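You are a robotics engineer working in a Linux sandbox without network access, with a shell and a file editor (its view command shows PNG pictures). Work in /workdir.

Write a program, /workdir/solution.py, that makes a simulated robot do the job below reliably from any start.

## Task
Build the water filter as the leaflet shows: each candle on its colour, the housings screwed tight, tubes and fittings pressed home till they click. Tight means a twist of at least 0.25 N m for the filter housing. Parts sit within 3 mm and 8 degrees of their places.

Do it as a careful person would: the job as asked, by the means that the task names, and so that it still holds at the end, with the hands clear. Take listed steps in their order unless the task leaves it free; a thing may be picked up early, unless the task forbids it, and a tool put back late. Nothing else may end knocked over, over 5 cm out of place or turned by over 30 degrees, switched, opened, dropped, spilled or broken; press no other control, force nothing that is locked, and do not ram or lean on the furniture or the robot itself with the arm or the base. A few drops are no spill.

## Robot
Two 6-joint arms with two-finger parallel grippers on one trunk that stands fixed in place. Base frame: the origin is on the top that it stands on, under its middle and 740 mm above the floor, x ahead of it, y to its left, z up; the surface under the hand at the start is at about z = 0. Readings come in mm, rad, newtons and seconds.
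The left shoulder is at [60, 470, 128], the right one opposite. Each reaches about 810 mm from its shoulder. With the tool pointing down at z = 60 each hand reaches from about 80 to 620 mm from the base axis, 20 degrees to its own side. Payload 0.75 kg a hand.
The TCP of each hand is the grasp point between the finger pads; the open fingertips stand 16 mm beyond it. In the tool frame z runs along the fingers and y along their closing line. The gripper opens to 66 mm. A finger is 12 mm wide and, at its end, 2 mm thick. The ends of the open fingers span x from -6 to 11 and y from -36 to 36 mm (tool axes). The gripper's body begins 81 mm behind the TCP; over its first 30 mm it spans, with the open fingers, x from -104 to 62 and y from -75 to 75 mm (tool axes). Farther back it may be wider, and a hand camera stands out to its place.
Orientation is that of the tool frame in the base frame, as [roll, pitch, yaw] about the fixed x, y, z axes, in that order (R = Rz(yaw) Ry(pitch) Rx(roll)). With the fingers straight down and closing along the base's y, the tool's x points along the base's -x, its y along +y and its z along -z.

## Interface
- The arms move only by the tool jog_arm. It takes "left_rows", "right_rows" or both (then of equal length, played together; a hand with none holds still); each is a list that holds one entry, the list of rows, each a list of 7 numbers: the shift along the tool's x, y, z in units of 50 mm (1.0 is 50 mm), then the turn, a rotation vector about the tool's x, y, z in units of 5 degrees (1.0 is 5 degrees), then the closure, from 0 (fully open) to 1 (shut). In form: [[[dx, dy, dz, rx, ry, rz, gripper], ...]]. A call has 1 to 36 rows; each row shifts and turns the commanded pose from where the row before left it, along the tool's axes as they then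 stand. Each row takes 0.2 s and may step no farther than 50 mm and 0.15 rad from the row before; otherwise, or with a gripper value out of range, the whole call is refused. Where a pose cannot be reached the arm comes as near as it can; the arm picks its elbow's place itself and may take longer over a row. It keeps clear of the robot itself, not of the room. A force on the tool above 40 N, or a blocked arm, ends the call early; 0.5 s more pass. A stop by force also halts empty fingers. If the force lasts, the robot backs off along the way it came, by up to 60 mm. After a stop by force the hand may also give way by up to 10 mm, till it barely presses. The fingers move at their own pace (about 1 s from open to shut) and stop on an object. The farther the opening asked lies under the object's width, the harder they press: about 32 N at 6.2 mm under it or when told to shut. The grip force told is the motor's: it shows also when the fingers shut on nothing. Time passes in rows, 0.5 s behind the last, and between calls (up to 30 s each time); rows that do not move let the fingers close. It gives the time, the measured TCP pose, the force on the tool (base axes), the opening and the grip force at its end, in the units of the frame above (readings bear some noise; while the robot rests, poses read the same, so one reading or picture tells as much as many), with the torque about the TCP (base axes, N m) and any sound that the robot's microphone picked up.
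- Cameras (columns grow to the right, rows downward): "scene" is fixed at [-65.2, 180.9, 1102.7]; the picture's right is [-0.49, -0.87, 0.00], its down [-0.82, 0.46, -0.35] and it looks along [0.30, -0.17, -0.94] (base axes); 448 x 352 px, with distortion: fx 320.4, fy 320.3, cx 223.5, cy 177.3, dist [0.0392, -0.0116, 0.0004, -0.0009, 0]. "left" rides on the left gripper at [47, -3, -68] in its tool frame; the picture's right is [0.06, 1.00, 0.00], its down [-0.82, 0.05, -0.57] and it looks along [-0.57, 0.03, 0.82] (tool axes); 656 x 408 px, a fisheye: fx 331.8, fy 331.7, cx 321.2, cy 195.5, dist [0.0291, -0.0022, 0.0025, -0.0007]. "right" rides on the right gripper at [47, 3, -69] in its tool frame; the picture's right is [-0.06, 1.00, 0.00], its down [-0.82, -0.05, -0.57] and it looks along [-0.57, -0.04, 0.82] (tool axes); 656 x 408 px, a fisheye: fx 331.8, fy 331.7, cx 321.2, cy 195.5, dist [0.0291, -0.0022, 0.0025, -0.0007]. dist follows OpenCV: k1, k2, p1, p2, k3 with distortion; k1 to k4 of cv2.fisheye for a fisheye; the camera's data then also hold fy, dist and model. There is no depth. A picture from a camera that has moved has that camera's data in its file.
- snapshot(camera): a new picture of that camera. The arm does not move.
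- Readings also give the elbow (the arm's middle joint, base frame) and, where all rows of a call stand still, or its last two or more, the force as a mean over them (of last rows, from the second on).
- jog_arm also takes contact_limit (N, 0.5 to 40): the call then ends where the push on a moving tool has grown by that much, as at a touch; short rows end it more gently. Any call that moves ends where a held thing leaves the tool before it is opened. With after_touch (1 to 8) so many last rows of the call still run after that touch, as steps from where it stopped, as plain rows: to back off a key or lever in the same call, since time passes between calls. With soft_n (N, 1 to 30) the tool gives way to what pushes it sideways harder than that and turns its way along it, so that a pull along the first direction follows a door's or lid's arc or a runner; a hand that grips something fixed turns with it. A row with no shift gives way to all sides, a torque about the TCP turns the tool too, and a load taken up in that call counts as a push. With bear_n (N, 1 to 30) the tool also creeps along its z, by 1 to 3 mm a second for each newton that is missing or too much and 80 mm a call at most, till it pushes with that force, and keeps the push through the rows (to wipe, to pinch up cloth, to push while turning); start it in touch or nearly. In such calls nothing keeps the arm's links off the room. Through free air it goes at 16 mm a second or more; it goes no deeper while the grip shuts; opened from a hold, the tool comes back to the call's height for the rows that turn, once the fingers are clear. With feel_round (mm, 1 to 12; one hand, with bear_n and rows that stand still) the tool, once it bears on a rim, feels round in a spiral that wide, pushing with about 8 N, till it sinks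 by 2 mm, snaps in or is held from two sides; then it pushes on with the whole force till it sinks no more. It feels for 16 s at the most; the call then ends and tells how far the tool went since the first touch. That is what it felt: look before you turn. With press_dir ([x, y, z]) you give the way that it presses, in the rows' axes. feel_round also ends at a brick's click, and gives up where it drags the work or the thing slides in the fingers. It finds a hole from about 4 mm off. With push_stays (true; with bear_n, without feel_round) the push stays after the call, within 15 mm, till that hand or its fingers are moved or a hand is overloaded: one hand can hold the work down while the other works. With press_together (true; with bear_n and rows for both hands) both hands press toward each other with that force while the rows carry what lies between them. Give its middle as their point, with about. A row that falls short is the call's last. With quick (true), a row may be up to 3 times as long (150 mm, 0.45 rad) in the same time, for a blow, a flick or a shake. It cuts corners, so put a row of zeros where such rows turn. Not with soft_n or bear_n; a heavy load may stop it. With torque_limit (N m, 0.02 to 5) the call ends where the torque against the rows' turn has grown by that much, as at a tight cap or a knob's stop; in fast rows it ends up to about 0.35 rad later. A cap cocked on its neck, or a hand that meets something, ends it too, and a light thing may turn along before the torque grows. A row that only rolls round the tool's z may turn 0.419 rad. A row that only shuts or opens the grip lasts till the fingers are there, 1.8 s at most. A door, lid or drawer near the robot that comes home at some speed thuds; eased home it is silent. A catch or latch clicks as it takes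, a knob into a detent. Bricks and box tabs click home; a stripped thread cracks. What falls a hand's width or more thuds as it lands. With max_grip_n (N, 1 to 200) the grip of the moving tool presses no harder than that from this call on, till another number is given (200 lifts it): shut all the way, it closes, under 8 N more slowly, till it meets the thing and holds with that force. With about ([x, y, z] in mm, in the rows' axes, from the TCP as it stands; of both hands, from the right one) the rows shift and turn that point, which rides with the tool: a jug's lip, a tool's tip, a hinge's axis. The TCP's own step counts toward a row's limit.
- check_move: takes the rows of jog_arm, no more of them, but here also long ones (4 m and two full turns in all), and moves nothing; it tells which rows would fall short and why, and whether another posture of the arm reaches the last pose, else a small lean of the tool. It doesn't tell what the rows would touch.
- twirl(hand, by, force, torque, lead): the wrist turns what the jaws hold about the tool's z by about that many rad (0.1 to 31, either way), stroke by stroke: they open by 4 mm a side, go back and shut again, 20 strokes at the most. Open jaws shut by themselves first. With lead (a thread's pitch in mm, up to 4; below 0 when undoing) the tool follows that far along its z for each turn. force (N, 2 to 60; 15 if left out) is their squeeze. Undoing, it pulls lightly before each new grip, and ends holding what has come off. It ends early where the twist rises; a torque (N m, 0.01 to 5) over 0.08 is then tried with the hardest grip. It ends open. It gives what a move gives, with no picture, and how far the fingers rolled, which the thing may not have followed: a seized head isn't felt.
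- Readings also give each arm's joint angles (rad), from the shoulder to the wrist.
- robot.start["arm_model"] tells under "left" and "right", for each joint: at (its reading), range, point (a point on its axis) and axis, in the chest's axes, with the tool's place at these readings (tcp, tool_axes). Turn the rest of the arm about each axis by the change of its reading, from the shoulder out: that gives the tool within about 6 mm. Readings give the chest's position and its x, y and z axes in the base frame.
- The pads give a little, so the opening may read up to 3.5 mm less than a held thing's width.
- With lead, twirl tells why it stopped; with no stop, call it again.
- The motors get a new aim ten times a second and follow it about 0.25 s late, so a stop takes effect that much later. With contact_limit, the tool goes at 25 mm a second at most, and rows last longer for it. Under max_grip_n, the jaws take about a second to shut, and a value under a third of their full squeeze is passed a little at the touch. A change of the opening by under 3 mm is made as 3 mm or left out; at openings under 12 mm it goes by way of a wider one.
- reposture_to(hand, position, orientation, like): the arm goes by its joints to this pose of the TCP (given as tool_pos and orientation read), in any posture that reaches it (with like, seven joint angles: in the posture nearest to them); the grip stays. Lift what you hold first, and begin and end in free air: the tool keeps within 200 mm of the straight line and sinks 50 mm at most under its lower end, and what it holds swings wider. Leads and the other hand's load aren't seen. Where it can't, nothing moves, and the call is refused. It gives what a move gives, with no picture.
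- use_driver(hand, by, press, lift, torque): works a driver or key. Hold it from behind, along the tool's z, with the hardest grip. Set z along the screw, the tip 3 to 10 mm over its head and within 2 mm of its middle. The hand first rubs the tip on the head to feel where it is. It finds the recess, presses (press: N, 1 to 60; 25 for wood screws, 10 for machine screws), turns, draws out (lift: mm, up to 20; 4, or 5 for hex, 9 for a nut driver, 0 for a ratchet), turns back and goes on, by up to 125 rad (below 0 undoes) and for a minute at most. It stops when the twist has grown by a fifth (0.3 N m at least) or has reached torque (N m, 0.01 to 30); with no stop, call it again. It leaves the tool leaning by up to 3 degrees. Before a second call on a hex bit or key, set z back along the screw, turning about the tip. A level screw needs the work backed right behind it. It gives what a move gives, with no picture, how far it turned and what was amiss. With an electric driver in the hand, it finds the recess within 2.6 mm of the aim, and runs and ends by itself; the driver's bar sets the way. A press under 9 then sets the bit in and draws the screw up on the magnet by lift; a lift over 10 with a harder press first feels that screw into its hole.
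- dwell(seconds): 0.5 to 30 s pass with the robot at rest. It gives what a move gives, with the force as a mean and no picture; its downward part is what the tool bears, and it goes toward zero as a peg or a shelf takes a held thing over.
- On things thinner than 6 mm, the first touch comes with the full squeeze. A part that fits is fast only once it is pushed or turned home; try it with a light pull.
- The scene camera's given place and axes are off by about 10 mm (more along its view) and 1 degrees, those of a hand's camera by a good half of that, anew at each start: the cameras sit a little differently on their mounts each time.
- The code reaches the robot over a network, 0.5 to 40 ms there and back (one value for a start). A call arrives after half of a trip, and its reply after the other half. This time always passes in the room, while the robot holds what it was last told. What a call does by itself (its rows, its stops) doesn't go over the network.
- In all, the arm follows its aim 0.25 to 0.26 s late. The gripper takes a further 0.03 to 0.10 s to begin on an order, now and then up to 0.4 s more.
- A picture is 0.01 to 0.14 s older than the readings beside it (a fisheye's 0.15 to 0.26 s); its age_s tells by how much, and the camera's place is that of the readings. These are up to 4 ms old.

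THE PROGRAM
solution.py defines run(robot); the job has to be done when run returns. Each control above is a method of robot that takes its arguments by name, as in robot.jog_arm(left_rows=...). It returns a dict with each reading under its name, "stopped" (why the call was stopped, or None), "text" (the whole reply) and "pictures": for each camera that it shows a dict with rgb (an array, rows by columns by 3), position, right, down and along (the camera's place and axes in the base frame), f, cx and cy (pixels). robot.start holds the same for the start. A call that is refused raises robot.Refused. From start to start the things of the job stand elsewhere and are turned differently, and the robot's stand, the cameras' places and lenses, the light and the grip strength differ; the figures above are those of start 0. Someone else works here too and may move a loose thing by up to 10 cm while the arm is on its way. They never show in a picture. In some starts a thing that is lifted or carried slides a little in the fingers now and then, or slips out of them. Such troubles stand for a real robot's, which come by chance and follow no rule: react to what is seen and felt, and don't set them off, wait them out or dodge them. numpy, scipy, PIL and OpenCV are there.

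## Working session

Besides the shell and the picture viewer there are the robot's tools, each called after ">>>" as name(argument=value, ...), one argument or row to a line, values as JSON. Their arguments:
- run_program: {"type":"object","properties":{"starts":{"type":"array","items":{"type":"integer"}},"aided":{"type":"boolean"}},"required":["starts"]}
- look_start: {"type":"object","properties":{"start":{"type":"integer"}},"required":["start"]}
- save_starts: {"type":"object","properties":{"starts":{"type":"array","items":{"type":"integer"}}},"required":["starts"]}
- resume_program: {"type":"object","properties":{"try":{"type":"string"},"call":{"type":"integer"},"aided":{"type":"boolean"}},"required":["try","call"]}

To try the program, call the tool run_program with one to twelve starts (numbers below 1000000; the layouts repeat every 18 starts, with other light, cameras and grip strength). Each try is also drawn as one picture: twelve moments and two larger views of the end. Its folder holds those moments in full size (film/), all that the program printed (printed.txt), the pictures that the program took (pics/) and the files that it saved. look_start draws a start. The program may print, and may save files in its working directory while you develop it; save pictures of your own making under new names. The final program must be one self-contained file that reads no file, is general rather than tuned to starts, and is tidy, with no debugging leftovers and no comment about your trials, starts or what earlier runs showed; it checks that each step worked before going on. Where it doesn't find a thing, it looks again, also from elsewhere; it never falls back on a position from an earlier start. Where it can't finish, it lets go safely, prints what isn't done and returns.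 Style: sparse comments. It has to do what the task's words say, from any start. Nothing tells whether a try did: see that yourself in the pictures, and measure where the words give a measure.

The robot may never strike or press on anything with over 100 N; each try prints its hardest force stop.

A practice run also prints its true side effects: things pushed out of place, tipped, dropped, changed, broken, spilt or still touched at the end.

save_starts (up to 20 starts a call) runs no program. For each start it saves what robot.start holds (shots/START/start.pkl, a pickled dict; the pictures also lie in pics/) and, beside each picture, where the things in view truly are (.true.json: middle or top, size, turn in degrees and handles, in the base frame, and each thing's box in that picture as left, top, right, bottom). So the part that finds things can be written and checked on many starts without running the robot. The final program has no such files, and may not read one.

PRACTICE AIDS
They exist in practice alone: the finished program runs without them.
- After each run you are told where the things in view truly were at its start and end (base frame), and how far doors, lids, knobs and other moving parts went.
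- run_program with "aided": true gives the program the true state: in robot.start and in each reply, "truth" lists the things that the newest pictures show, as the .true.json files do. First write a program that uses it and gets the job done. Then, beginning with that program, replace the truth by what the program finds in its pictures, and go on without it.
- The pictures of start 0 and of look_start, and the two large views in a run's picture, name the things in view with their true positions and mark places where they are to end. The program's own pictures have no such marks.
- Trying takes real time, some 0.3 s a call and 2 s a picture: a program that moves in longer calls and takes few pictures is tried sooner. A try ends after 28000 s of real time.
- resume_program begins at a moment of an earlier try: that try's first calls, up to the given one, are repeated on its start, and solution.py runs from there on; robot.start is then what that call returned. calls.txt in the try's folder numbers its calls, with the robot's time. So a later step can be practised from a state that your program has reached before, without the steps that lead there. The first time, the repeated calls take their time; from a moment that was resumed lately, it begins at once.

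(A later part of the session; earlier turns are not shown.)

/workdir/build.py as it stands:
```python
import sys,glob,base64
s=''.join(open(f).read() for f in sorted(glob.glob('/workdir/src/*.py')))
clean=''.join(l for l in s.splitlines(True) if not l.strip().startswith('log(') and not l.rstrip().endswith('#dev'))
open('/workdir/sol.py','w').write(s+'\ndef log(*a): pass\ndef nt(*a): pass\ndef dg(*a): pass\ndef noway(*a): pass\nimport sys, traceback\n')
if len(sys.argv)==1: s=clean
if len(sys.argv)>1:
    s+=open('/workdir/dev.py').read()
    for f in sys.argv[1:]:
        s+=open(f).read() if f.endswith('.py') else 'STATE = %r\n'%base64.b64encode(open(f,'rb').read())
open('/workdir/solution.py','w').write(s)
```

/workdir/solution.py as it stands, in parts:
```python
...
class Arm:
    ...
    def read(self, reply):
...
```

```bash
cd /workdir && sed -n 686,970p src/f_job.py | grep -v "^\s*log(" | grep -v "#dev$"; grep -n "#" solution.py | cut -c1-170; head -20 solution.py; python3 -m pyflakes solution.py 2>&1 | head
```

```text
        there = found.hits > .35 * found.tried and np.hypot(*off[:2, 3]) < 4
        part.fitted = there or part.sort == 'housing'
        part.lost = not part.fitted
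        height, tilt = {'ring': (1.7, 4), 'bung': (1., 6)}.get(part.sort, (2., 6))
        return there and off[2, 3] < height + leeway and tilt_of(off) < tilt and not socket.clicks

    def poise(self, arm, part, poses):
        """Brings the shut fingers over the best of some poses; returns that pose as seen from there."""
        posts, hand = self.room.posts(part), hand_points(0)
        T = min(poses, key=lambda T: (tilt_of(T @ DOWN) / 5) ** 2 + cost(self.room, arm, [T, shift(z=25) @ T], hand, posts))
        arm.closure = .5
        travel(self.room, arm, shift(z=25) @ T)
        T = inv(self.room.head) @ T
        T = self.see_head(arm.look(), part) @ T
        arm.grip(0, max_grip_n=200)
        return T

    def tamp(self, arm, part):
        """Presses a part that stands too high home with the fingertips."""
        socket, seat = SOCKETS[part.sort], self.room.head @ part.place
        top = apply(seat, socket.top)
        T = self.poise(arm, part, [hand_at(top, yaw_of(seat) + yaw, lean) @ shift(-3.75, 0, -15)
                                   for yaw in HOLDS[part.sort].yaws for lean in (0, 10, 20)])
        arm.settle(pose(p=apply(part.T, socket.top) - top + 4 * UP) @ T, within=.7)
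        arm.move(T, stride=3)
        foot = apply(inv(T), seat[:3, 3])
        for force in (10, 17, 24, 30, 34, 36) if socket.clicks else (10, 17, 24, 30):
            if 'snap' not in arm.heard and arm.tool[2, 3] > T[2, 3] - 4:
                arm.bear(force * unit(seat[:3, 3] - top), foot)
        arm.bear(-2 * UP, foot)

    def nudge(self, arm, part):
        """Strokes the high side of a ring that hangs askew outward and down over its boss."""
        out, middle = -unit(part.T[:3, 2] * [1, 1, 0]), (self.room.head @ part.place)[:3, 3] * [1, 1, 0]
        heading = np.degrees(np.arctan2(out[1], out[0]))
        T = self.poise(arm, part, [hand_at(middle + 22.5 * out + 55 * UP, heading + back + yaw) @ shift(edge, 0, -15)
                                   for back, edge in ((0, -8.7), (180, 1.2)) for yaw in (0, 25, -25)])
        arm.settle(T, within=.7, height=1.5)
        sunk = 8.5
        for outward in (1, 2.7, 3.5):
            arm.move(pose(p=outward * out - max(min(sunk + 1.5, 11.5), sunk) * UP) @ T, stride=3)
            sunk = T[2, 3] - arm.tool[2, 3]
        if sunk > 9.3:
            arm.bear(0 * UP, [3.75, 0, 15])
            arm.settle(pose(p=2.8 * out - 7.5 * UP) @ T, within=.7, height=1.5, tries=4)
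            arm.move(pose(p=3.8 * out - 17 * UP) @ T, stride=3)

    def fetch(self, arm, part, place):
        """Gets a part into the hand, fit to go to its place; tells whether that needs no further step."""
        if part.lost:
            if part.hold is not None:
                self.lay_down(arm, part)
            if not (part.sort == 'spout' and self.spout_stands(arm, part, place)):
                self.find_fallen(arm, part, place)
            return False
        if part.sort == 'spout' and not part.fallen:
            self.present_spout(part, place)
        elif not part.fallen:
            self.find(arm, part)
        part.lost = part.fallen or len(part.tried) > 1 + (part.sort == 'spout')
        way = direct = self.plan(arm, part, seats(part, place))
        if part.fallen and direct.effort > 60 + 50 * part.relays:
            relay = self.plan(arm, part, self.rests(arm, part), True)
            way = relay if relay.effort < direct.effort + 10 else direct
        if part.fallen and way.effort + 20 * len(part.tried) > 115 and self.make_room(arm, part):
            return False
        self.take(arm, part, way)
        part.lost = way is not direct
        return way is direct

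    def attempt(self, arm, part, place):
        """One step toward fitting a part, from wherever it is now; tells whether it is home."""
        part.fitted &= part.sort != 'spout'
        if part.fitted and part.sort != 'housing':
            (self.nudge if part.sort == 'ring' else self.tamp)(arm, part)
            home = self.inspect(arm, part, .9 * (part.sort != 'ring'))
            part.fitted &= home or not SOCKETS[part.sort].clicks
            return home
        if (part.lost or part.hold is None and not part.fitted) and not self.fetch(arm, part, place):
            return False
        seat = self.room.head @ place
        if part.sort == 'ring':
            self.hook(arm, part)
        elif part.sort != 'housing':
            seat = self.enter(arm, part)
            if not faces_right(part, inv(place) @ part.place):
                self.let_go(arm)
                part.lies(shift(z=1) @ seat)
                part.lost = part.sort != 'spout'
                self.recover(arm)
                return False
            self.press(arm, part, seat)
        elif not part.fitted:
            seat = self.cover(arm, part)
        else:
            arm.closure = 0.
            travel(self.room, arm, hand_at(apply(seat, [0, 0, 135]), heading_to(arm, seat[:3, 3])))
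        if not part.fitted:
            self.let_go(arm)
            part.fitted, part.fallen, part.model = True, False, None
        if part.sort == 'housing':
            self.screw(arm, seat)
        return self.inspect(arm, part)

    def recover(self, arm):
        """Gets the hand out of the work after a mishap."""
        part = self.loads[arm]
        if part:
            arm.jog(arm.still(3))
            part.mishaps += 1
            part.lost |= part.mishaps > 1
            if not self.holds(arm):
                part.T, part.hold, self.loads[arm] = arm.tool @ part.hold, None, None
                part.lost |= np.linalg.norm((part.T - part.source)[:3, 3]) > 8
        if not self.loads[arm] and arm.tool[2, 3] < 150:
            arm.grip(min(arm.width + 10, OPEN))
            arm.back_off(30)
        if arm.tool[2, 3] < 215:
            arm.move(raised(arm, arm.tool, min(arm.tool[2, 3] + 110, 225)), stride=15)

    def put_back(self, arm):
        """Returns a held part to where it was taken from, or else lays it on the table."""
        part = self.loads[arm]
        if not part:
            return
        home, draw = part.source @ inv(part.hold), HOLDS[part.sort].draw
        way = route(self.room, arm, shift(z=draw + 15) @ home, part)
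        if part.fallen or way is None or arm.joints_for(home) is None:
            return self.lay_down(arm, part)
        follow(arm, way)
        arm.settle(shift(z=draw) @ home, part.hold[:3, 3])
        arm.move(home, stride=4, contact_limit=25)
        self.let_go(arm)
        self.recover(arm)

    def persist(self, step, failure, tries=5):
        """Repeats a step till it tells that it has worked, unless the arm keeps running into something."""
        self.right.stops = self.left.stops = 0
        for _ in range(tries):
            if self.busy.stops > 6:
                break
            try:
                if self.room.head_lost:
                    self.find_head_again(self.busy)
                if step():
                    return
            except self.faults:
                with suppress(Trouble):
                    self.recover(self.busy)
        raise Trouble(failure)

    def choose_arm(self, part, place):
        either = part.lost or part.fallen if part.sort == 'spout' else part.sort in IN_TRAY
        arms = [self.left, self.right] if either else [self.right]
        arms = [arm for arm in arms if self.loads[arm] is (None if part.hold is None else part)]
        if len(arms) > 1 and part.T is not None:
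            arms.sort(key=lambda arm: arm is not self.busy if part.fitted else np.linalg.norm(part.T[:3, 3] - arm.points[1]))
            if not (part.fitted or part.lost):
                arms.sort(key=lambda arm: self.plan(arm, part, seats(part, place)).effort)
        self.use(arms[0])
        return arms[0]

    def install(self, name, place):
        parts = [part for part in self.room.parts if part.name == name and not part.done]
        if name != 'bung':
            parts.sort(key=lambda part: np.inf if part.T is None else np.linalg.norm(part.T[:3, 3] - self.right.points[1]))
        part, self.right.heard, self.left.heard = parts[0], '', ''
        self.persist(lambda: self.attempt(self.choose_arm(part, place), part, place), 'the %s could not be fitted' % name, 32)
        part.done = True

    def clear_way(self, name, place):
        if name == 'bung' and place[1, 3] > 0:
            self.persist(self.free_bungs, 'the bungs cannot be reached')
        if name == 'elbow':
            self.persist(self.fetch_spout, 'the spout cannot be taken', 20)

    def free_bungs(self):
        """Slides the strip of bungs out of the corner beside the plinth; it is slid back with the last of them."""
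        arm, parts = self.right, self.room.parts
        bungs = [part for part in parts if part.name == 'bung']
        places = seats(bungs[0], shift(z=SOCKETS['bung'].level))
        self.use(arm)
        for bung in bungs:
            if bung.T is None:
                self.find(arm, bung)
        bungs.sort(key=lambda bung: bung.T[0, 3])
        parts[:] = bungs + [part for part in parts if part not in bungs]
        self.find(arm, bungs[1])
        stands, way, efforts = [bung.T for bung in bungs], unit((bungs[2].T - bungs[0].T)[:3, 3] * [1, 1, 0]), {}
        for distance in range(0, 121, 20):
            for bung, T in zip(bungs, stands):
                bung.T = pose(p=distance * way) @ T
            efforts[distance] = self.plan(arm, bungs[0], places).effort + distance / 8 + 8 * (distance > 0)
            if efforts[distance] < 20 + distance / 8:
                break
        for bung, T in zip(bungs, stands):
            bung.T = T
        slide = pose(p=min(efforts, key=efforts.get) * way)
        if slide[:3, 3].any():
            bungs[2].slide = slide
            self.grasp(arm, bungs[2], self.plan(arm, bungs[2], places))
            self.let_go(arm)
            bungs[2].slide = inv(slide)
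            for bung in bungs[:2]:
                bung.T = slide @ bung.T
        return True

    def fetch_spout(self):
        """The spout stands in the way of the elbow, so it is taken up before its turn."""
        spout, place = self.room.parts[-1], dict(STEPS)['spout']
        if (spout.lost or spout.hold is None) and not self.fetch(self.choose_arm(spout, place), spout, place):
            return False
        self.use(self.left)
        return True

    def present_spout(self, spout, place):
        """The left hand turns the spout in its tray, so that the right hand can take it the way round that it needs."""
        left, right = self.left, self.right
        self.use(right if spout.moved and spout.T[1, 3] < 0 else left)
        if spout.moved:
            self.see_spout(self.busy, spout)
        else:
            self.find(left, next(part for part in self.room.parts if part.name == 'elbow'))
        stand, toward, efforts = spout.T, unit((right.points[1] - spout.T[:3, 3]) * [1, 1, 0]), {}

        def turned(T, angle, distance):
            return upright(T[:3, 3] + distance * toward, angle) @ pose(T[:3, :3])

        for angle, distance in product((0, 25, 45, 65), (0, 15, 30)) if stand[1, 3] > 0 else [(0, 0)]:
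            spout.T = turned(stand, angle, distance)
            efforts[angle, distance] = self.plan(right, spout, [(0, place)]).effort + angle / 15 + distance / 3 + 3 * (angle + distance > 0)
        spout.T = stand
        for change in np.array(sorted(efforts, key=efforts.get)):
            if not change.any():
                break
            way = self.plan(left, spout, [(0, inv(self.room.head) @ turned(stand, *change))])
            if way.hold:
                self.use(left)
                self.grasp(left, spout, way)
                left.reach(*(shift(z=2) @ turned(spout.T, *share * change) @ inv(spout.hold) for share in np.linspace(0, 1, 15)))
                left.reach(shift(z=-2) @ left.tool)
                self.check_hold(left)
                self.let_go(left)
                left.back_off(80)
                self.see_spout(left, spout)
                break
        self.use(right)

    def finish(self):
        """Puts back whatever is still held and takes both hands clear of the work."""
        for arm in sorted(self.loads, key=lambda arm: arm is not self.busy):
            for step in (self.recover, self.put_back, self.park):
                try:
                    step(arm)
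                except self.faults as trouble:
                    print('While clearing away:', trouble)


def run(robot):
    job, left_to_do = Job(robot), list(STEPS)
    try:
        job.persist(job.prepare, 'the work place cannot be made out', 3)
        while left_to_do:
            job.clear_way(*left_to_do[0])
            job.install(*left_to_do[0])
            left_to_do.pop(0)
        print('The water filter is built.')
    except job.faults as trouble:
        print('Stopped: %s. Not fitted: %s.' % (trouble, ', '.join(name for name, _ in left_to_do)))
    if job.room.head is not None:
        job.finish()
20:# ---------------------------------------------------------------- geometry
87:# ---------------------------------------------------------------- pictures
407:# ---------------------------------------------------------------- the kit
517:# A part's frame lies at the middle of its foot. model: its edges as it stands; whole: those with its stem free. rest: its pose
518:# where it is kept. mark: the material, the height and the shape of its top; yaws: the turns of that shape that differ; nudges:
519:# other poses that show much the same top. posts: upright cylinders (x, y, radius, bottom, top) that it fills.
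571:# How a part looks after a fall. colour, middle: its most telling patch and how far up it that lies; tilts: those to look for;
572:# rests: those at which it lies still on level ground; backs: how it looks from above when that patch is turned away.
665:# ---------------------------------------------------------------- the arms
885:# ---------------------------------------------------------------- calibration
982:# ---------------------------------------------------------------- the work place
1416:# ---------------------------------------------------------------- taking parts
1418:# How a part is held. low: height of the lowest fingertip on it; bite: from the fingertips to the middle of the contact;
1419:# draw: the lift that frees it from its stand; leans: the best one first; spots: where the part's axis may lie in the tool.
1452:# How a part goes in. level: its foot when seated; entry: how far above that it meets its socket; top: where fingertips can
1453:# press it; turns: those at which it fits; sure: how far it has to sink to be in; aside: from where its socket shows well;
1454:# free: how far above its seat it is let go.
1469:FIRM, TIGHT = .5, .6  # N m as read, which includes about 0.2 of friction in the wrist
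1471:# The leaflet: each part with its place on the head.
"""Builds the three-stage water filter in the order of its leaflet."""
from collections import namedtuple
from contextlib import suppress
from copy import copy
from functools import partial
from itertools import product

import cv2
import numpy as np
from scipy.optimize import least_squares
from scipy.spatial.transform import Rotation

UP = np.array([0., 0., 1.])


class Trouble(Exception):
    pass


# ---------------------------------------------------------------- geometry
python3.13: No module named pyflakes
```

```bash
cd /workdir && python3 build.py && python3 -c "import ast;ast.parse(open('solution.py').read())" && grep -c -E "log\(|truth|pickle|open\(" solution.py; rm -rf runs/055_* runs/056_*; rm -rf src_057; cp -r src src_057; cp solution.py solution_057.py
```

```text
0
```

>>> run_program(
  starts=[202,203,204,205,206,207,208,209,210,211,212,213],
)

```text
start 202: the program ran to its end; ended at 1223 s after 945 calls; force stops 0; side effects: none; picture: runs/057_start202/film.png
truly, at the start (base frame, mm): sealing ring middle [240.0, -451.0, 18.0], turned -97.0 degrees; sediment candle middle [389.0, -117.0, 38.0], turned -97.0 degrees; candle bung middle [164.0, -557.0, 14.0], turned -94.0 degrees; sealing ring middle [328.0, -461.0, 18.0], turned -97.0 degrees; carbon candle middle [378.0, 23.0, 38.0], turned -95.0 degrees; candle bung middle [222.0, -562.0, 14.0], turned -94.0 degrees; sealing ring middle [415.0, -472.0, 18.0], turned -97.0 degrees; mineral candle middle [423.0, -37.0, 38.0], turned -102.0 degrees; candle bung middle [280.0, -566.0, 14.0], turned -94.0 degrees; filter housing middle [408.0, -197.0, 50.0], turned -85.0 degrees; filter housing middle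 [405.0, -275.0, 50.0], turned -98.0 degrees; filter housing middle [451.0, -357.0, 50.0], turned -88.0 degrees; link tube middle [231.0, 116.0, 32.0], turned -87.0 degrees; link tube middle [281.0, 119.0, 32.0], turned -87.0 degrees; inlet elbow middle [374.0, 107.0, 25.0], turned -87.0 degrees; pressure gauge middle [336.0, 148.0, 26.0], turned -87.0 degrees
truly, at the end (base frame, mm): sealing ring middle [302.0, -86.0, 32.0], turned -27.0 degrees; sediment candle middle [302.0, -86.0, 82.0], turned -111.0 degrees; candle bung middle [301.0, -86.0, 120.0], turned 172.0 degrees; sealing ring middle [302.0, -176.0, 32.0], turned -45.0 degrees; carbon candle middle [302.0, -176.0, 82.0], turned -92.0 degrees; candle bung middle [301.0, -176.0, 120.0], turned -119.0 degrees; sealing ring middle [302.0, -266.0, 32.0], turned -61.0 degrees; mineral candle middle [301.0, -266.0, 82.0], turned -103.0 degrees; candle bung middle [302.0, -265.0, 120.0], turned -126.0 degrees; filter housing middle [302.0, -266.0, 84.0], turned -78.0 degrees; filter housing middle [302.0, -86.0, 84.0], turned -84.0 degrees; filter housing middle [302.0, -176.0, 84.0], turned -45.0 degrees; link tube middle [235.0, -222.0, 57.0], turned -90.0 degrees; link tube middle [235.0, -132.0, 57.0], turned -90.0 degrees; inlet elbow middle [302.0, -21.0, 51.0], turned -90.0 degrees; pressure gauge middle [235.0, -56.0, 51.0], turned -89.0 degrees
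The water filter is built.

start 203: the program ran to its end; ended at 1340 s after 999 calls; force stops 0; side effects: none; picture: runs/057_start203/film.png
truly, at the start (base frame, mm): sealing ring middle [293.0, -440.0, 18.0], turned -84.0 degrees; sediment candle middle [453.0, -64.0, 38.0], turned -83.0 degrees; candle bung middle [252.0, -543.0, 14.0], turned -72.0 degrees; sealing ring middle [381.0, -430.0, 18.0], turned -84.0 degrees; carbon candle middle [429.0, 81.0, 38.0], turned -58.0 degrees; candle bung middle [307.0, -525.0, 14.0], turned -72.0 degrees; sealing ring middle [468.0, -420.0, 18.0], turned -84.0 degrees; mineral candle middle [437.0, -1.0, 38.0], turned -68.0 degrees; candle bung middle [362.0, -508.0, 14.0], turned -72.0 degrees; filter housing middle [424.0, -158.0, 50.0], turned -69.0 degrees; filter housing middle [467.0, -248.0, 50.0], turned -95.0 degrees; filter housing middle [458.0, -341.0, 50.0], turned -94.0 degrees; link tube middle [285.0, 169.0, 32.0], turned -87.0 degrees; link tube middle [335.0, 171.0, 32.0], turned -87.0 degrees; inlet elbow middle [429.0, 159.0, 25.0], turned -87.0 degrees; pressure gauge middle [391.0, 199.0, 26.0], turned -87.0 degrees
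truly, at the end (base frame, mm): sealing ring middle [316.0, -61.0, 32.0], turned -53.0 degrees; sediment candle middle [316.0, -61.0, 82.0], turned -77.0 degrees; candle bung middle [317.0, -61.0, 120.0], turned 172.0 degrees; sealing ring middle [326.0, -150.0, 32.0], turned -77.0 degrees; carbon candle middle [325.0, -150.0, 82.0], turned -80.0 degrees; candle bung middle [326.0, -150.0, 120.0], turned -125.0 degrees; sealing ring middle [335.0, -239.0, 32.0], turned -51.0 degrees; mineral candle middle [335.0, -239.0, 82.0], turned -77.0 degrees; candle bung middle [336.0, -239.0, 120.0], turned -99.0 degrees; filter housing middle [335.0, -240.0, 84.0], turned -101.0 degrees; filter housing middle [326.0, -150.0, 84.0], turned 156.0 degrees; filter housing middle [316.0, -61.0, 84.0], turned -77.0 degrees; link tube middle [264.0, -202.0, 57.0], turned -83.0 degrees; link tube middle [254.0, -113.0, 57.0], turned -83.0 degrees; inlet elbow middle [310.0, 4.0, 51.0], turned -84.0 degrees; pressure gauge middle [247.0, -38.0, 51.0], turned -84.0 degrees
The water filter is built.

start 204: the program ran to its end; ended at 1154 s after 870 calls; force stops 0; side effects: none; picture: runs/057_start204/film.png
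truly, at the start (base frame, mm): sealing ring middle [277.0, -460.0, 18.0], turned -84.0 degrees; sediment candle middle [381.0, -113.0, 38.0], turned -82.0 degrees; candle bung middle [191.0, -537.0, 14.0], turned -84.0 degrees; sealing ring middle [365.0, -451.0, 18.0], turned -84.0 degrees; carbon candle middle [374.0, 44.0, 38.0], turned -123.0 degrees; candle bung middle [249.0, -531.0, 14.0], turned -84.0 degrees; sealing ring middle [453.0, -443.0, 18.0], turned -84.0 degrees; mineral candle middle [390.0, -42.0, 38.0], turned -73.0 degrees; candle bung middle [306.0, -525.0, 14.0], turned -84.0 degrees; filter housing middle [410.0, -183.0, 50.0], turned -83.0 degrees; filter housing middle [412.0, -263.0, 50.0], turned -90.0 degrees; filter housing middle [417.0, -367.0, 50.0], turned -79.0 degrees; link tube middle [84.0, 80.0, 32.0], turned -90.0 degrees; link tube middle [134.0, 79.0, 32.0], turned -90.0 degrees; inlet elbow middle [227.0, 62.0, 25.0], turned -90.0 degrees; pressure gauge middle [191.0, 104.0, 26.0], turned -90.0 degrees
truly, at the end (base frame, mm): sealing ring middle [291.0, -79.0, 32.0], turned -5.0 degrees; sediment candle middle [291.0, -79.0, 82.0], turned -92.0 degrees; candle bung middle [291.0, -79.0, 120.0], turned 55.0 degrees; sealing ring middle [299.0, -169.0, 32.0], turned -40.0 degrees; carbon candle middle [298.0, -169.0, 82.0], turned -149.0 degrees; candle bung middle [299.0, -169.0, 120.0], turned -80.0 degrees; sealing ring middle [307.0, -259.0, 32.0], turned -42.0 degrees; mineral candle middle [306.0, -258.0, 82.0], turned -83.0 degrees; candle bung middle [307.0, -258.0, 120.0], turned -109.0 degrees; filter housing middle [307.0, -258.0, 84.0], turned -72.0 degrees; filter housing middle [299.0, -169.0, 84.0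], turned -59.0 degrees; filter housing middle [291.0, -79.0, 84.0], turned -72.0 degrees; link tube middle [236.0, -220.0, 57.0], turned -85.0 degrees; link tube middle [228.0, -130.0, 57.0], turned -85.0 degrees; inlet elbow middle [286.0, -14.0, 51.0], turned -86.0 degrees; pressure gauge middle [222.0, -55.0, 51.0], turned -84.0 degrees
The water filter is built.

start 205: the program ran to its end; ended at 1207 s after 928 calls; force stops 0; side effects: none; picture: runs/057_start205/film.png
truly, at the start (base frame, mm): sealing ring middle [255.0, -472.0, 18.0], turned -94.0 degrees; sediment candle middle [434.0, -120.0, 38.0], turned -97.0 degrees; candle bung middle [235.0, -553.0, 14.0], turned -91.0 degrees; sealing ring middle [343.0, -479.0, 18.0], turned -94.0 degrees; carbon candle middle [416.0, 15.0, 38.0], turned -101.0 degrees; candle bung middle [293.0, -554.0, 14.0], turned -91.0 degrees; sealing ring middle [430.0, -485.0, 18.0], turned -94.0 degrees; mineral candle middle [420.0, -56.0, 38.0], turned -114.0 degrees; candle bung middle [351.0, -555.0, 14.0], turned -91.0 degrees; filter housing middle [431.0, -192.0, 50.0], turned -86.0 degrees; filter housing middle [428.0, -268.0, 50.0], turned -92.0 degrees; filter housing middle [404.0, -389.0, 50.0], turned -119.0 degrees; link tube middle [272.0, 102.0, 32.0], turned -88.0 degrees; link tube middle [322.0, 104.0, 32.0], turned -88.0 degrees; inlet elbow middle [416.0, 91.0, 25.0], turned -88.0 degrees; pressure gauge middle [378.0, 132.0, 26.0], turned -88.0 degrees
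truly, at the end (base frame, mm): sealing ring middle [304.0, -89.0, 32.0], turned -48.0 degrees; sediment candle middle [303.0, -89.0, 82.0], turned -113.0 degrees; candle bung middle [304.0, -89.0, 120.0], turned -3.0 degrees; sealing ring middle [304.0, -179.0, 32.0], turned -45.0 degrees; carbon candle middle [303.0, -179.0, 82.0], turned -117.0 degrees; candle bung middle [303.0, -179.0, 120.0], turned -88.0 degrees; sealing ring middle [303.0, -269.0, 32.0], turned -48.0 degrees; mineral candle middle [303.0, -269.0, 82.0], turned -115.0 degrees; candle bung middle [303.0, -269.0, 120.0], turned -88.0 degrees; filter housing middle [303.0, -269.0, 84.0], turned -77.0 degrees; filter housing middle [304.0, -179.0, 84.0], turned -115.0 degrees; filter housing middle [304.0, -89.0, 84.0], turned -81.0 degrees; link tube middle [236.0, -224.0, 57.0], turned -90.0 degrees; link tube middle [237.0, -134.0, 57.0], turned -91.0 degrees; inlet elbow middle [304.0, -24.0, 51.0], turned -89.0 degrees; pressure gauge middle [237.0, -59.0, 51.0], turned -91.0 degrees
The water filter is built.

start 206: the program ran to its end; ended at 1204 s after 939 calls; force stops 0; side effects: none; picture: runs/057_start206/film.png
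truly, at the start (base frame, mm): sealing ring middle [220.0, -461.0, 18.0], turned -91.0 degrees; sediment candle middle [408.0, -128.0, 38.0], turned -97.0 degrees; candle bung middle [168.0, -583.0, 14.0], turned -73.0 degrees; sealing ring middle [308.0, -462.0, 18.0], turned -91.0 degrees; carbon candle middle [391.0, 46.0, 38.0], turned -103.0 degrees; candle bung middle [224.0, -566.0, 14.0], turned -73.0 degrees; sealing ring middle [396.0, -464.0, 18.0], turned -91.0 degrees; mineral candle middle [415.0, -71.0, 38.0], turned -92.0 degrees; candle bung middle [279.0, -549.0, 14.0], turned -73.0 degrees; filter housing middle [401.0, -204.0, 50.0], turned -98.0 degrees; filter housing middle [404.0, -311.0, 50.0], turned -83.0 degrees; filter housing middle [404.0, -392.0, 50.0], turned -91.0 degrees; link tube middle [121.0, 56.0, 32.0], turned -71.0 degrees; link tube middle [168.0, 72.0, 32.0], turned -71.0 degrees; inlet elbow middle [261.0, 87.0, 25.0], turned -71.0 degrees; pressure gauge middle [214.0, 115.0, 26.0], turned -71.0 degrees
truly, at the end (base frame, mm): sealing ring middle [305.0, -101.0, 32.0], turned -21.0 degrees; sediment candle middle [305.0, -101.0, 82.0], turned -105.0 degrees; candle bung middle [304.0, -101.0, 120.0], turned -149.0 degrees; sealing ring middle [304.0, -191.0, 32.0], turned -36.0 degrees; carbon candle middle [303.0, -191.0, 82.0], turned -134.0 degrees; candle bung middle [303.0, -190.0, 120.0], turned -90.0 degrees; sealing ring middle [302.0, -281.0, 32.0], turned -75.0 degrees; mineral candle middle [301.0, -281.0, 82.0], turned -108.0 degrees; candle bung middle [302.0, -280.0, 120.0], turned -98.0 degrees; filter housing middle [302.0, -281.0, 84.0], turned -89.0 degrees; filter housing middle [304.0, -191.0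, 84.0], turned -62.0 degrees; filter housing middle [305.0, -101.0, 84.0], turned -79.0 degrees; link tube middle [236.0, -235.0, 57.0], turned -91.0 degrees; link tube middle [237.0, -145.0, 57.0], turned -91.0 degrees; inlet elbow middle [307.0, -36.0, 51.0], turned -92.0 degrees; pressure gauge middle [239.0, -70.0, 51.0], turned -92.0 degrees
The water filter is built.

start 207: the program ran to its end; ended at 1269 s after 979 calls; force stops 0; side effects: none; picture: runs/057_start207/film.png
truly, at the start (base frame, mm): sealing ring middle [198.0, -441.0, 18.0], turned -88.0 degrees; sediment candle middle [456.0, -116.0, 38.0], turned -92.0 degrees; candle bung middle [269.0, -547.0, 14.0], turned -81.0 degrees; sealing ring middle [286.0, -439.0, 18.0], turned -88.0 degrees; carbon candle middle [423.0, 31.0, 38.0], turned -100.0 degrees; candle bung middle [326.0, -538.0, 14.0], turned -81.0 degrees; sealing ring middle [374.0, -436.0, 18.0], turned -88.0 degrees; mineral candle middle [391.0, -33.0, 38.0], turned -78.0 degrees; candle bung middle [384.0, -529.0, 14.0], turned -81.0 degrees; filter housing middle [470.0, -181.0, 50.0], turned -85.0 degrees; filter housing middle [423.0, -264.0, 50.0], turned -84.0 degrees; filter housing middle [454.0, -375.0, 50.0], turned -86.0 degrees; link tube middle [214.0, 156.0, 32.0], turned -97.0 degrees; link tube middle [263.0, 149.0, 32.0], turned -97.0 degrees; inlet elbow middle [353.0, 121.0, 25.0], turned -97.0 degrees; pressure gauge middle [323.0, 167.0, 26.0], turned -97.0 degrees
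truly, at the end (base frame, mm): sealing ring middle [313.0, -73.0, 32.0], turned -58.0 degrees; sediment candle middle [312.0, -73.0, 82.0], turned -121.0 degrees; candle bung middle [312.0, -73.0, 120.0], turned 10.0 degrees; sealing ring middle [318.0, -163.0, 32.0], turned -99.0 degrees; carbon candle middle [317.0, -163.0, 82.0], turned -98.0 degrees; candle bung middle [318.0, -163.0, 120.0], turned -79.0 degrees; sealing ring middle [323.0, -253.0, 32.0], turned -59.0 degrees; mineral candle middle [322.0, -252.0, 82.0], turned -110.0 degrees; candle bung middle [323.0, -252.0, 120.0], turned -121.0 degrees; filter housing middle [323.0, -253.0, 84.0], turned -89.0 degrees; filter housing middle [318.0, -163.0, 84.0], turned -70.0 degrees; filter housing middle [313.0, -73.0, 84.0], turned -39.0 degrees; link tube middle [254.0, -212.0, 57.0], turned -87.0 degrees; link tube middle [249.0, -122.0, 57.0], turned -86.0 degrees; inlet elbow middle [309.0, -8.0, 51.0], turned -87.0 degrees; pressure gauge middle [244.0, -47.0, 51.0], turned -86.0 degrees
The water filter is built.

start 208: the program ran to its end; ended at 1426 s after 1025 calls; force stops 0; side effects: none; picture: runs/057_start208/film.png
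truly, at the start (base frame, mm): sealing ring middle [273.0, -441.0, 18.0], turned -93.0 degrees; sediment candle middle [376.0, -103.0, 38.0], turned -91.0 degrees; candle bung middle [176.0, -562.0, 14.0], turned -88.0 degrees; sealing ring middle [361.0, -446.0, 18.0], turned -93.0 degrees; carbon candle middle [384.0, -26.0, 38.0], turned -68.0 degrees; candle bung middle [234.0, -560.0, 14.0], turned -88.0 degrees; sealing ring middle [449.0, -451.0, 18.0], turned -93.0 degrees; mineral candle middle [449.0, -76.0, 38.0], turned -82.0 degrees; candle bung middle [292.0, -558.0, 14.0], turned -88.0 degrees; filter housing middle [403.0, -174.0, 50.0], turned -74.0 degrees; filter housing middle [415.0, -267.0, 50.0], turned -91.0 degrees; filter housing middle [424.0, -349.0, 50.0], turned -82.0 degrees; link tube middle [294.0, 125.0, 32.0], turned -75.0 degrees; link tube middle [342.0, 138.0, 32.0], turned -75.0 degrees; inlet elbow middle [437.0, 146.0, 25.0], turned -75.0 degrees; pressure gauge middle [391.0, 177.0, 26.0], turned -75.0 degrees
truly, at the end (base frame, mm): sealing ring middle [296.0, -78.0, 32.0], turned -117.0 degrees; sediment candle middle [296.0, -77.0, 82.0], turned -117.0 degrees; candle bung middle [296.0, -77.0, 120.0], turned -179.0 degrees; sealing ring middle [302.0, -167.0, 32.0], turned -52.0 degrees; carbon candle middle [302.0, -167.0, 82.0], turned -78.0 degrees; candle bung middle [302.0, -167.0, 120.0], turned -111.0 degrees; sealing ring middle [310.0, -257.0, 32.0], turned -56.0 degrees; mineral candle middle [310.0, -257.0, 82.0], turned -81.0 degrees; candle bung middle [310.0, -258.0, 120.0], turned -127.0 degrees; filter housing middle [310.0, -257.0, 84.0], turned 168.0 degrees; filter housing middle [296.0,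 -78.0, 84.0], turned -92.0 degrees; filter housing middle [303.0, -167.0, 84.0], turned -51.0 degrees; link tube middle [240.0, -218.0, 57.0], turned -85.0 degrees; link tube middle [232.0, -128.0, 57.0], turned -85.0 degrees; inlet elbow middle [290.0, -13.0, 51.0], turned -86.0 degrees; pressure gauge middle [226.0, -53.0, 51.0], turned -84.0 degrees
The water filter is built.

start 209: the program ran to its end; ended at 1155 s after 866 calls; force stops 0; side effects: none; picture: runs/057_start209/film.png
truly, at the start (base frame, mm): sealing ring middle [240.0, -486.0, 18.0], turned -89.0 degrees; sediment candle middle [408.0, -134.0, 38.0], turned -90.0 degrees; candle bung middle [245.0, -592.0, 14.0], turned -73.0 degrees; sealing ring middle [328.0, -484.0, 18.0], turned -89.0 degrees; carbon candle middle [451.0, 17.0, 38.0], turned -80.0 degrees; candle bung middle [301.0, -575.0, 14.0], turned -73.0 degrees; sealing ring middle [416.0, -482.0, 18.0], turned -89.0 degrees; mineral candle middle [418.0, -57.0, 38.0], turned -98.0 degrees; candle bung middle [356.0, -559.0, 14.0], turned -73.0 degrees; filter housing middle [418.0, -217.0, 50.0], turned -81.0 degrees; filter housing middle [419.0, -302.0, 50.0], turned -75.0 degrees; filter housing middle [395.0, -400.0, 50.0], turned -87.0 degrees; link tube middle [230.0, 117.0, 32.0], turned -87.0 degrees; link tube middle [280.0, 120.0, 32.0], turned -87.0 degrees; inlet elbow middle [373.0, 109.0, 25.0], turned -87.0 degrees; pressure gauge middle [335.0, 149.0, 26.0], turned -87.0 degrees
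truly, at the end (base frame, mm): sealing ring middle [295.0, -108.0, 32.0], turned -30.0 degrees; sediment candle middle [295.0, -108.0, 82.0], turned -88.0 degrees; candle bung middle [296.0, -108.0, 120.0], turned -150.0 degrees; sealing ring middle [297.0, -198.0, 32.0], turned -30.0 degrees; carbon candle middle [297.0, -198.0, 82.0], turned -92.0 degrees; candle bung middle [297.0, -198.0, 120.0], turned -89.0 degrees; sealing ring middle [299.0, -288.0, 32.0], turned -29.0 degrees; mineral candle middle [299.0, -288.0, 82.0], turned -112.0 degrees; candle bung middle [299.0, -287.0, 120.0], turned -106.0 degrees; filter housing middle [299.0, -288.0, 84.0], turned -67.0 degrees; filter housing middle [298.0, -198.0, 84.0], turned -76.0 degrees; filter housing middle [296.0, -108.0, 84.0], turned -47.0 degrees; link tube middle [231.0, -245.0, 57.0], turned -89.0 degrees; link tube middle [230.0, -155.0, 57.0], turned -89.0 degrees; inlet elbow middle [294.0, -43.0, 51.0], turned -88.0 degrees; pressure gauge middle [228.0, -79.0, 51.0], turned -89.0 degrees
The water filter is built.

start 210: the program ran to its end; ended at 1260 s after 902 calls; force stops 0; side effects: none; picture: runs/057_start210/film.png
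truly, at the start (base frame, mm): sealing ring middle [236.0, -454.0, 18.0], turned -87.0 degrees; sediment candle middle [405.0, -103.0, 38.0], turned -87.0 degrees; candle bung middle [260.0, -570.0, 14.0], turned -89.0 degrees; sealing ring middle [324.0, -450.0, 18.0], turned -87.0 degrees; carbon candle middle [404.0, 56.0, 38.0], turned -97.0 degrees; candle bung middle [318.0, -569.0, 14.0], turned -89.0 degrees; sealing ring middle [412.0, -446.0, 18.0], turned -87.0 degrees; mineral candle middle [408.0, -22.0, 38.0], turned -83.0 degrees; candle bung middle [376.0, -568.0, 14.0], turned -89.0 degrees; filter housing middle [413.0, -180.0, 50.0], turned -92.0 degrees; filter housing middle [398.0, -275.0, 50.0], turned -87.0 degrees; filter housing middle [407.0, -361.0, 50.0], turned -87.0 degrees; link tube middle [124.0, 68.0, 32.0], turned -80.0 degrees; link tube middle [173.0, 77.0, 32.0], turned -80.0 degrees; inlet elbow middle [268.0, 77.0, 25.0], turned -80.0 degrees; pressure gauge middle [225.0, 112.0, 26.0], turned -80.0 degrees
truly, at the end (base frame, mm): sealing ring middle [303.0, -78.0, 32.0], turned -39.0 degrees; sediment candle middle [302.0, -79.0, 82.0], turned -97.0 degrees; candle bung middle [302.0, -79.0, 120.0], turned 166.0 degrees; sealing ring middle [308.0, -169.0, 32.0], turned -42.0 degrees; carbon candle middle [307.0, -169.0, 82.0], turned -141.0 degrees; candle bung middle [307.0, -168.0, 120.0], turned -146.0 degrees; sealing ring middle [313.0, -259.0, 32.0], turned -28.0 degrees; mineral candle middle [312.0, -258.0, 82.0], turned -93.0 degrees; candle bung middle [312.0, -258.0, 120.0], turned -99.0 degrees; filter housing middle [313.0, -258.0, 84.0], turned 124.0 degrees; filter housing middle [308.0, -169.0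, 84.0], turned -75.0 degrees; filter housing middle [303.0, -79.0, 84.0], turned -76.0 degrees; link tube middle [244.0, -218.0, 57.0], turned -87.0 degrees; link tube middle [239.0, -128.0, 57.0], turned -87.0 degrees; inlet elbow middle [299.0, -14.0, 51.0], turned -87.0 degrees; pressure gauge middle [234.0, -53.0, 51.0], turned -87.0 degrees
The water filter is built.

start 211: the program ran to its end; ended at 1205 s after 888 calls; force stops 0; side effects: none; picture: runs/057_start211/film.png
truly, at the start (base frame, mm): sealing ring middle [206.0, -471.0, 18.0], turned -91.0 degrees; sediment candle middle [385.0, -99.0, 38.0], turned -98.0 degrees; candle bung middle [195.0, -581.0, 14.0], turned -87.0 degrees; sealing ring middle [294.0, -472.0, 18.0], turned -91.0 degrees; carbon candle middle [456.0, -93.0, 38.0], turned -85.0 degrees; candle bung middle [253.0, -577.0, 14.0], turned -87.0 degrees; sealing ring middle [382.0, -473.0, 18.0], turned -91.0 degrees; mineral candle middle [391.0, -39.0, 38.0], turned -90.0 degrees; candle bung middle [311.0, -574.0, 14.0], turned -87.0 degrees; filter housing middle [419.0, -181.0, 50.0], turned -84.0 degrees; filter housing middle [396.0, -263.0, 50.0], turned -87.0 degrees; filter housing middle [444.0, -358.0, 50.0], turned -117.0 degrees; link tube middle [244.0, 128.0, 32.0], turned -95.0 degrees; link tube middle [294.0, 124.0, 32.0], turned -95.0 degrees; inlet elbow middle [385.0, 100.0, 25.0], turned -95.0 degrees; pressure gauge middle [353.0, 145.0, 26.0], turned -95.0 degrees
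truly, at the end (base frame, mm): sealing ring middle [287.0, -91.0, 32.0], turned -43.0 degrees; sediment candle middle [286.0, -91.0, 82.0], turned -89.0 degrees; candle bung middle [286.0, -92.0, 120.0], turned -166.0 degrees; sealing ring middle [289.0, -181.0, 32.0], turned -27.0 degrees; carbon candle middle [290.0, -181.0, 82.0], turned -85.0 degrees; candle bung middle [290.0, -181.0, 120.0], turned -103.0 degrees; sealing ring middle [293.0, -271.0, 32.0], turned -42.0 degrees; mineral candle middle [292.0, -271.0, 82.0], turned -105.0 degrees; candle bung middle [293.0, -271.0, 120.0], turned -128.0 degrees; filter housing middle [293.0, -271.0, 84.0], turned -69.0 degrees; filter housing middle [287.0, -91.0, 84.0], turned -60.0 degrees; filter housing middle [290.0, -181.0, 84.0], turned -93.0 degrees; link tube middle [225.0, -229.0, 57.0], turned -88.0 degrees; link tube middle [221.0, -139.0, 57.0], turned -88.0 degrees; inlet elbow middle [284.0, -26.0, 51.0], turned -88.0 degrees; pressure gauge middle [219.0, -63.0, 51.0], turned -89.0 degrees
The water filter is built.

start 212: the program ran to its end; ended at 1353 s after 1024 calls; force stops 1, the hardest at 40 N; side effects: none; picture: runs/057_start212/film.png
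truly, at the start (base frame, mm): sealing ring middle [361.0, -456.0, 18.0], turned -86.0 degrees; sediment candle middle [405.0, -112.0, 38.0], turned -89.0 degrees; candle bung middle [199.0, -556.0, 14.0], turned -90.0 degrees; sealing ring middle [448.0, -449.0, 18.0], turned -86.0 degrees; carbon candle middle [446.0, -37.0, 38.0], turned -56.0 degrees; candle bung middle [257.0, -556.0, 14.0], turned -90.0 degrees; sealing ring middle [536.0, -443.0, 18.0], turned -86.0 degrees; mineral candle middle [460.0, -101.0, 38.0], turned -77.0 degrees; candle bung middle [315.0, -557.0, 14.0], turned -90.0 degrees; filter housing middle [412.0, -184.0, 50.0], turned -108.0 degrees; filter housing middle [436.0, -280.0, 50.0], turned -101.0 degrees; filter housing middle [440.0, -359.0, 50.0], turned -89.0 degrees; link tube middle [122.0, 101.0, 32.0], turned -95.0 degrees; link tube middle [171.0, 96.0, 32.0], turned -95.0 degrees; inlet elbow middle [263.0, 72.0, 25.0], turned -95.0 degrees; pressure gauge middle [230.0, 117.0, 26.0], turned -95.0 degrees
truly, at the end (base frame, mm): sealing ring middle [311.0, -85.0, 32.0], turned -31.0 degrees; sediment candle middle [312.0, -85.0, 82.0], turned -92.0 degrees; candle bung middle [312.0, -86.0, 120.0], turned -167.0 degrees; sealing ring middle [313.0, -175.0, 32.0], turned -45.0 degrees; carbon candle middle [313.0, -175.0, 82.0], turned -80.0 degrees; candle bung middle [313.0, -175.0, 120.0], turned -100.0 degrees; sealing ring middle [315.0, -265.0, 32.0], turned -75.0 degrees; mineral candle middle [315.0, -265.0, 82.0], turned -76.0 degrees; candle bung middle [315.0, -264.0, 120.0], turned -122.0 degrees; filter housing middle [315.0, -265.0, 84.0], turned -95.0 degrees; filter housing middle [313.0, -175.0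, 84.0], turned -80.0 degrees; filter housing middle [312.0, -85.0, 84.0], turned -77.0 degrees; link tube middle [246.0, -132.0, 57.0], turned -89.0 degrees; link tube middle [247.0, -222.0, 57.0], turned -90.0 degrees; inlet elbow middle [310.0, -20.0, 51.0], turned -87.0 degrees; pressure gauge middle [244.0, -56.0, 51.0], turned -89.0 degrees
The water filter is built.

start 213: the program ran to its end; ended at 1198 s after 899 calls; force stops 0; side effects: none; picture: runs/057_start213/film.png
truly, at the start (base frame, mm): sealing ring middle [284.0, -464.0, 18.0], turned -85.0 degrees; sediment candle middle [392.0, -55.0, 38.0], turned -88.0 degrees; candle bung middle [173.0, -570.0, 14.0], turned -85.0 degrees; sealing ring middle [371.0, -456.0, 18.0], turned -85.0 degrees; carbon candle middle [458.0, 14.0, 38.0], turned -79.0 degrees; candle bung middle [231.0, -565.0, 14.0], turned -85.0 degrees; sealing ring middle [459.0, -447.0, 18.0], turned -85.0 degrees; mineral candle middle [453.0, -42.0, 38.0], turned -90.0 degrees; candle bung middle [288.0, -560.0, 14.0], turned -85.0 degrees; filter housing middle [404.0, -180.0, 50.0], turned -85.0 degrees; filter housing middle [415.0, -257.0, 50.0], turned -97.0 degrees; filter housing middle [457.0, -345.0, 50.0], turned -74.0 degrees; link tube middle [260.0, 119.0, 32.0], turned -87.0 degrees; link tube middle [310.0, 121.0, 32.0], turned -87.0 degrees; inlet elbow middle [404.0, 109.0, 25.0], turned -87.0 degrees; pressure gauge middle [366.0, 150.0, 26.0], turned -87.0 degrees
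truly, at the end (base frame, mm): sealing ring middle [306.0, -91.0, 32.0], turned -39.0 degrees; sediment candle middle [305.0, -91.0, 82.0], turned -83.0 degrees; candle bung middle [306.0, -90.0, 120.0], turned -150.0 degrees; sealing ring middle [313.0, -180.0, 32.0], turned -40.0 degrees; carbon candle middle [313.0, -180.0, 82.0], turned -129.0 degrees; candle bung middle [313.0, -181.0, 120.0], turned -94.0 degrees; sealing ring middle [322.0, -270.0, 32.0], turned -35.0 degrees; mineral candle middle [321.0, -270.0, 82.0], turned -104.0 degrees; candle bung middle [322.0, -270.0, 120.0], turned -109.0 degrees; filter housing middle [322.0, -270.0, 84.0], turned -67.0 degrees; filter housing middle [306.0, -91.0, 84.0], turned -109.0 degrees; filter housing middle [314.0, -180.0, 84.0], turned -43.0 degrees; link tube middle [251.0, -232.0, 57.0], turned -85.0 degrees; link tube middle [243.0, -142.0, 57.0], turned -85.0 degrees; inlet elbow middle [300.0, -26.0, 51.0], turned -85.0 degrees; pressure gauge middle [236.0, -67.0, 51.0], turned -85.0 degrees
The water filter is built.
```

```bash
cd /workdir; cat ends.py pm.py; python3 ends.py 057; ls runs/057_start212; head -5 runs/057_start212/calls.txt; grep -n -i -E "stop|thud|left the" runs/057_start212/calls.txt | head
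```

```text
import sys,glob
from PIL import Image, ImageDraw
run=sys.argv[1]
ds=sorted(glob.glob(f'runs/{run}_start*'))
W,H=512,320
out=Image.new('RGB',(W*3,H*((len(ds)+2)//3)))
for i,d in enumerate(ds):
    im=Image.open(d+'/film.png').convert('RGB').crop((640,600,1280,1000)).resize((W,H))
    ImageDraw.Draw(im).text((4,4),d.split('start')[1],fill=(255,0,0))
    out.paste(im,((i%3)*W,(i//3)*H))
out.save('v/a.png')
import sys,glob
from PIL import Image, ImageDraw
d=sorted(glob.glob('runs/*_start'+sys.argv[1]))[-1]; a,b=int(sys.argv[2]),int(sys.argv[3]); C=int(sys.argv[4]) if len(sys.argv)>4 else 6
num=lambda p:int(p.split('/')[-1].split('_')[0])
ps=[p for p in sorted(glob.glob(d+'/pics/*.png'),key=num) if a<=num(p)<=b]
W=1560//C;H=W*408//656
out=Image.new('RGB',(W*C,H*((len(ps)+C-1)//C)))
for i,p in enumerate(ps):
    im=Image.open(p).convert('RGB').resize((W,H)); ImageDraw.Draw(im).text((4,4),p.split('/')[-1][:-4],fill=(255,255,0))
    out.paste(im,((i%C)*W,(i//C)*H))
out.save('v/a.png')
calls.txt
film
film.png
pics
printed.txt
solution.py
1 1.4 s jog_arm
2 3.3 s jog_arm
3 4.0 s jog_arm
4 4.1 s snapshot
5 5.6 s jog_arm
```

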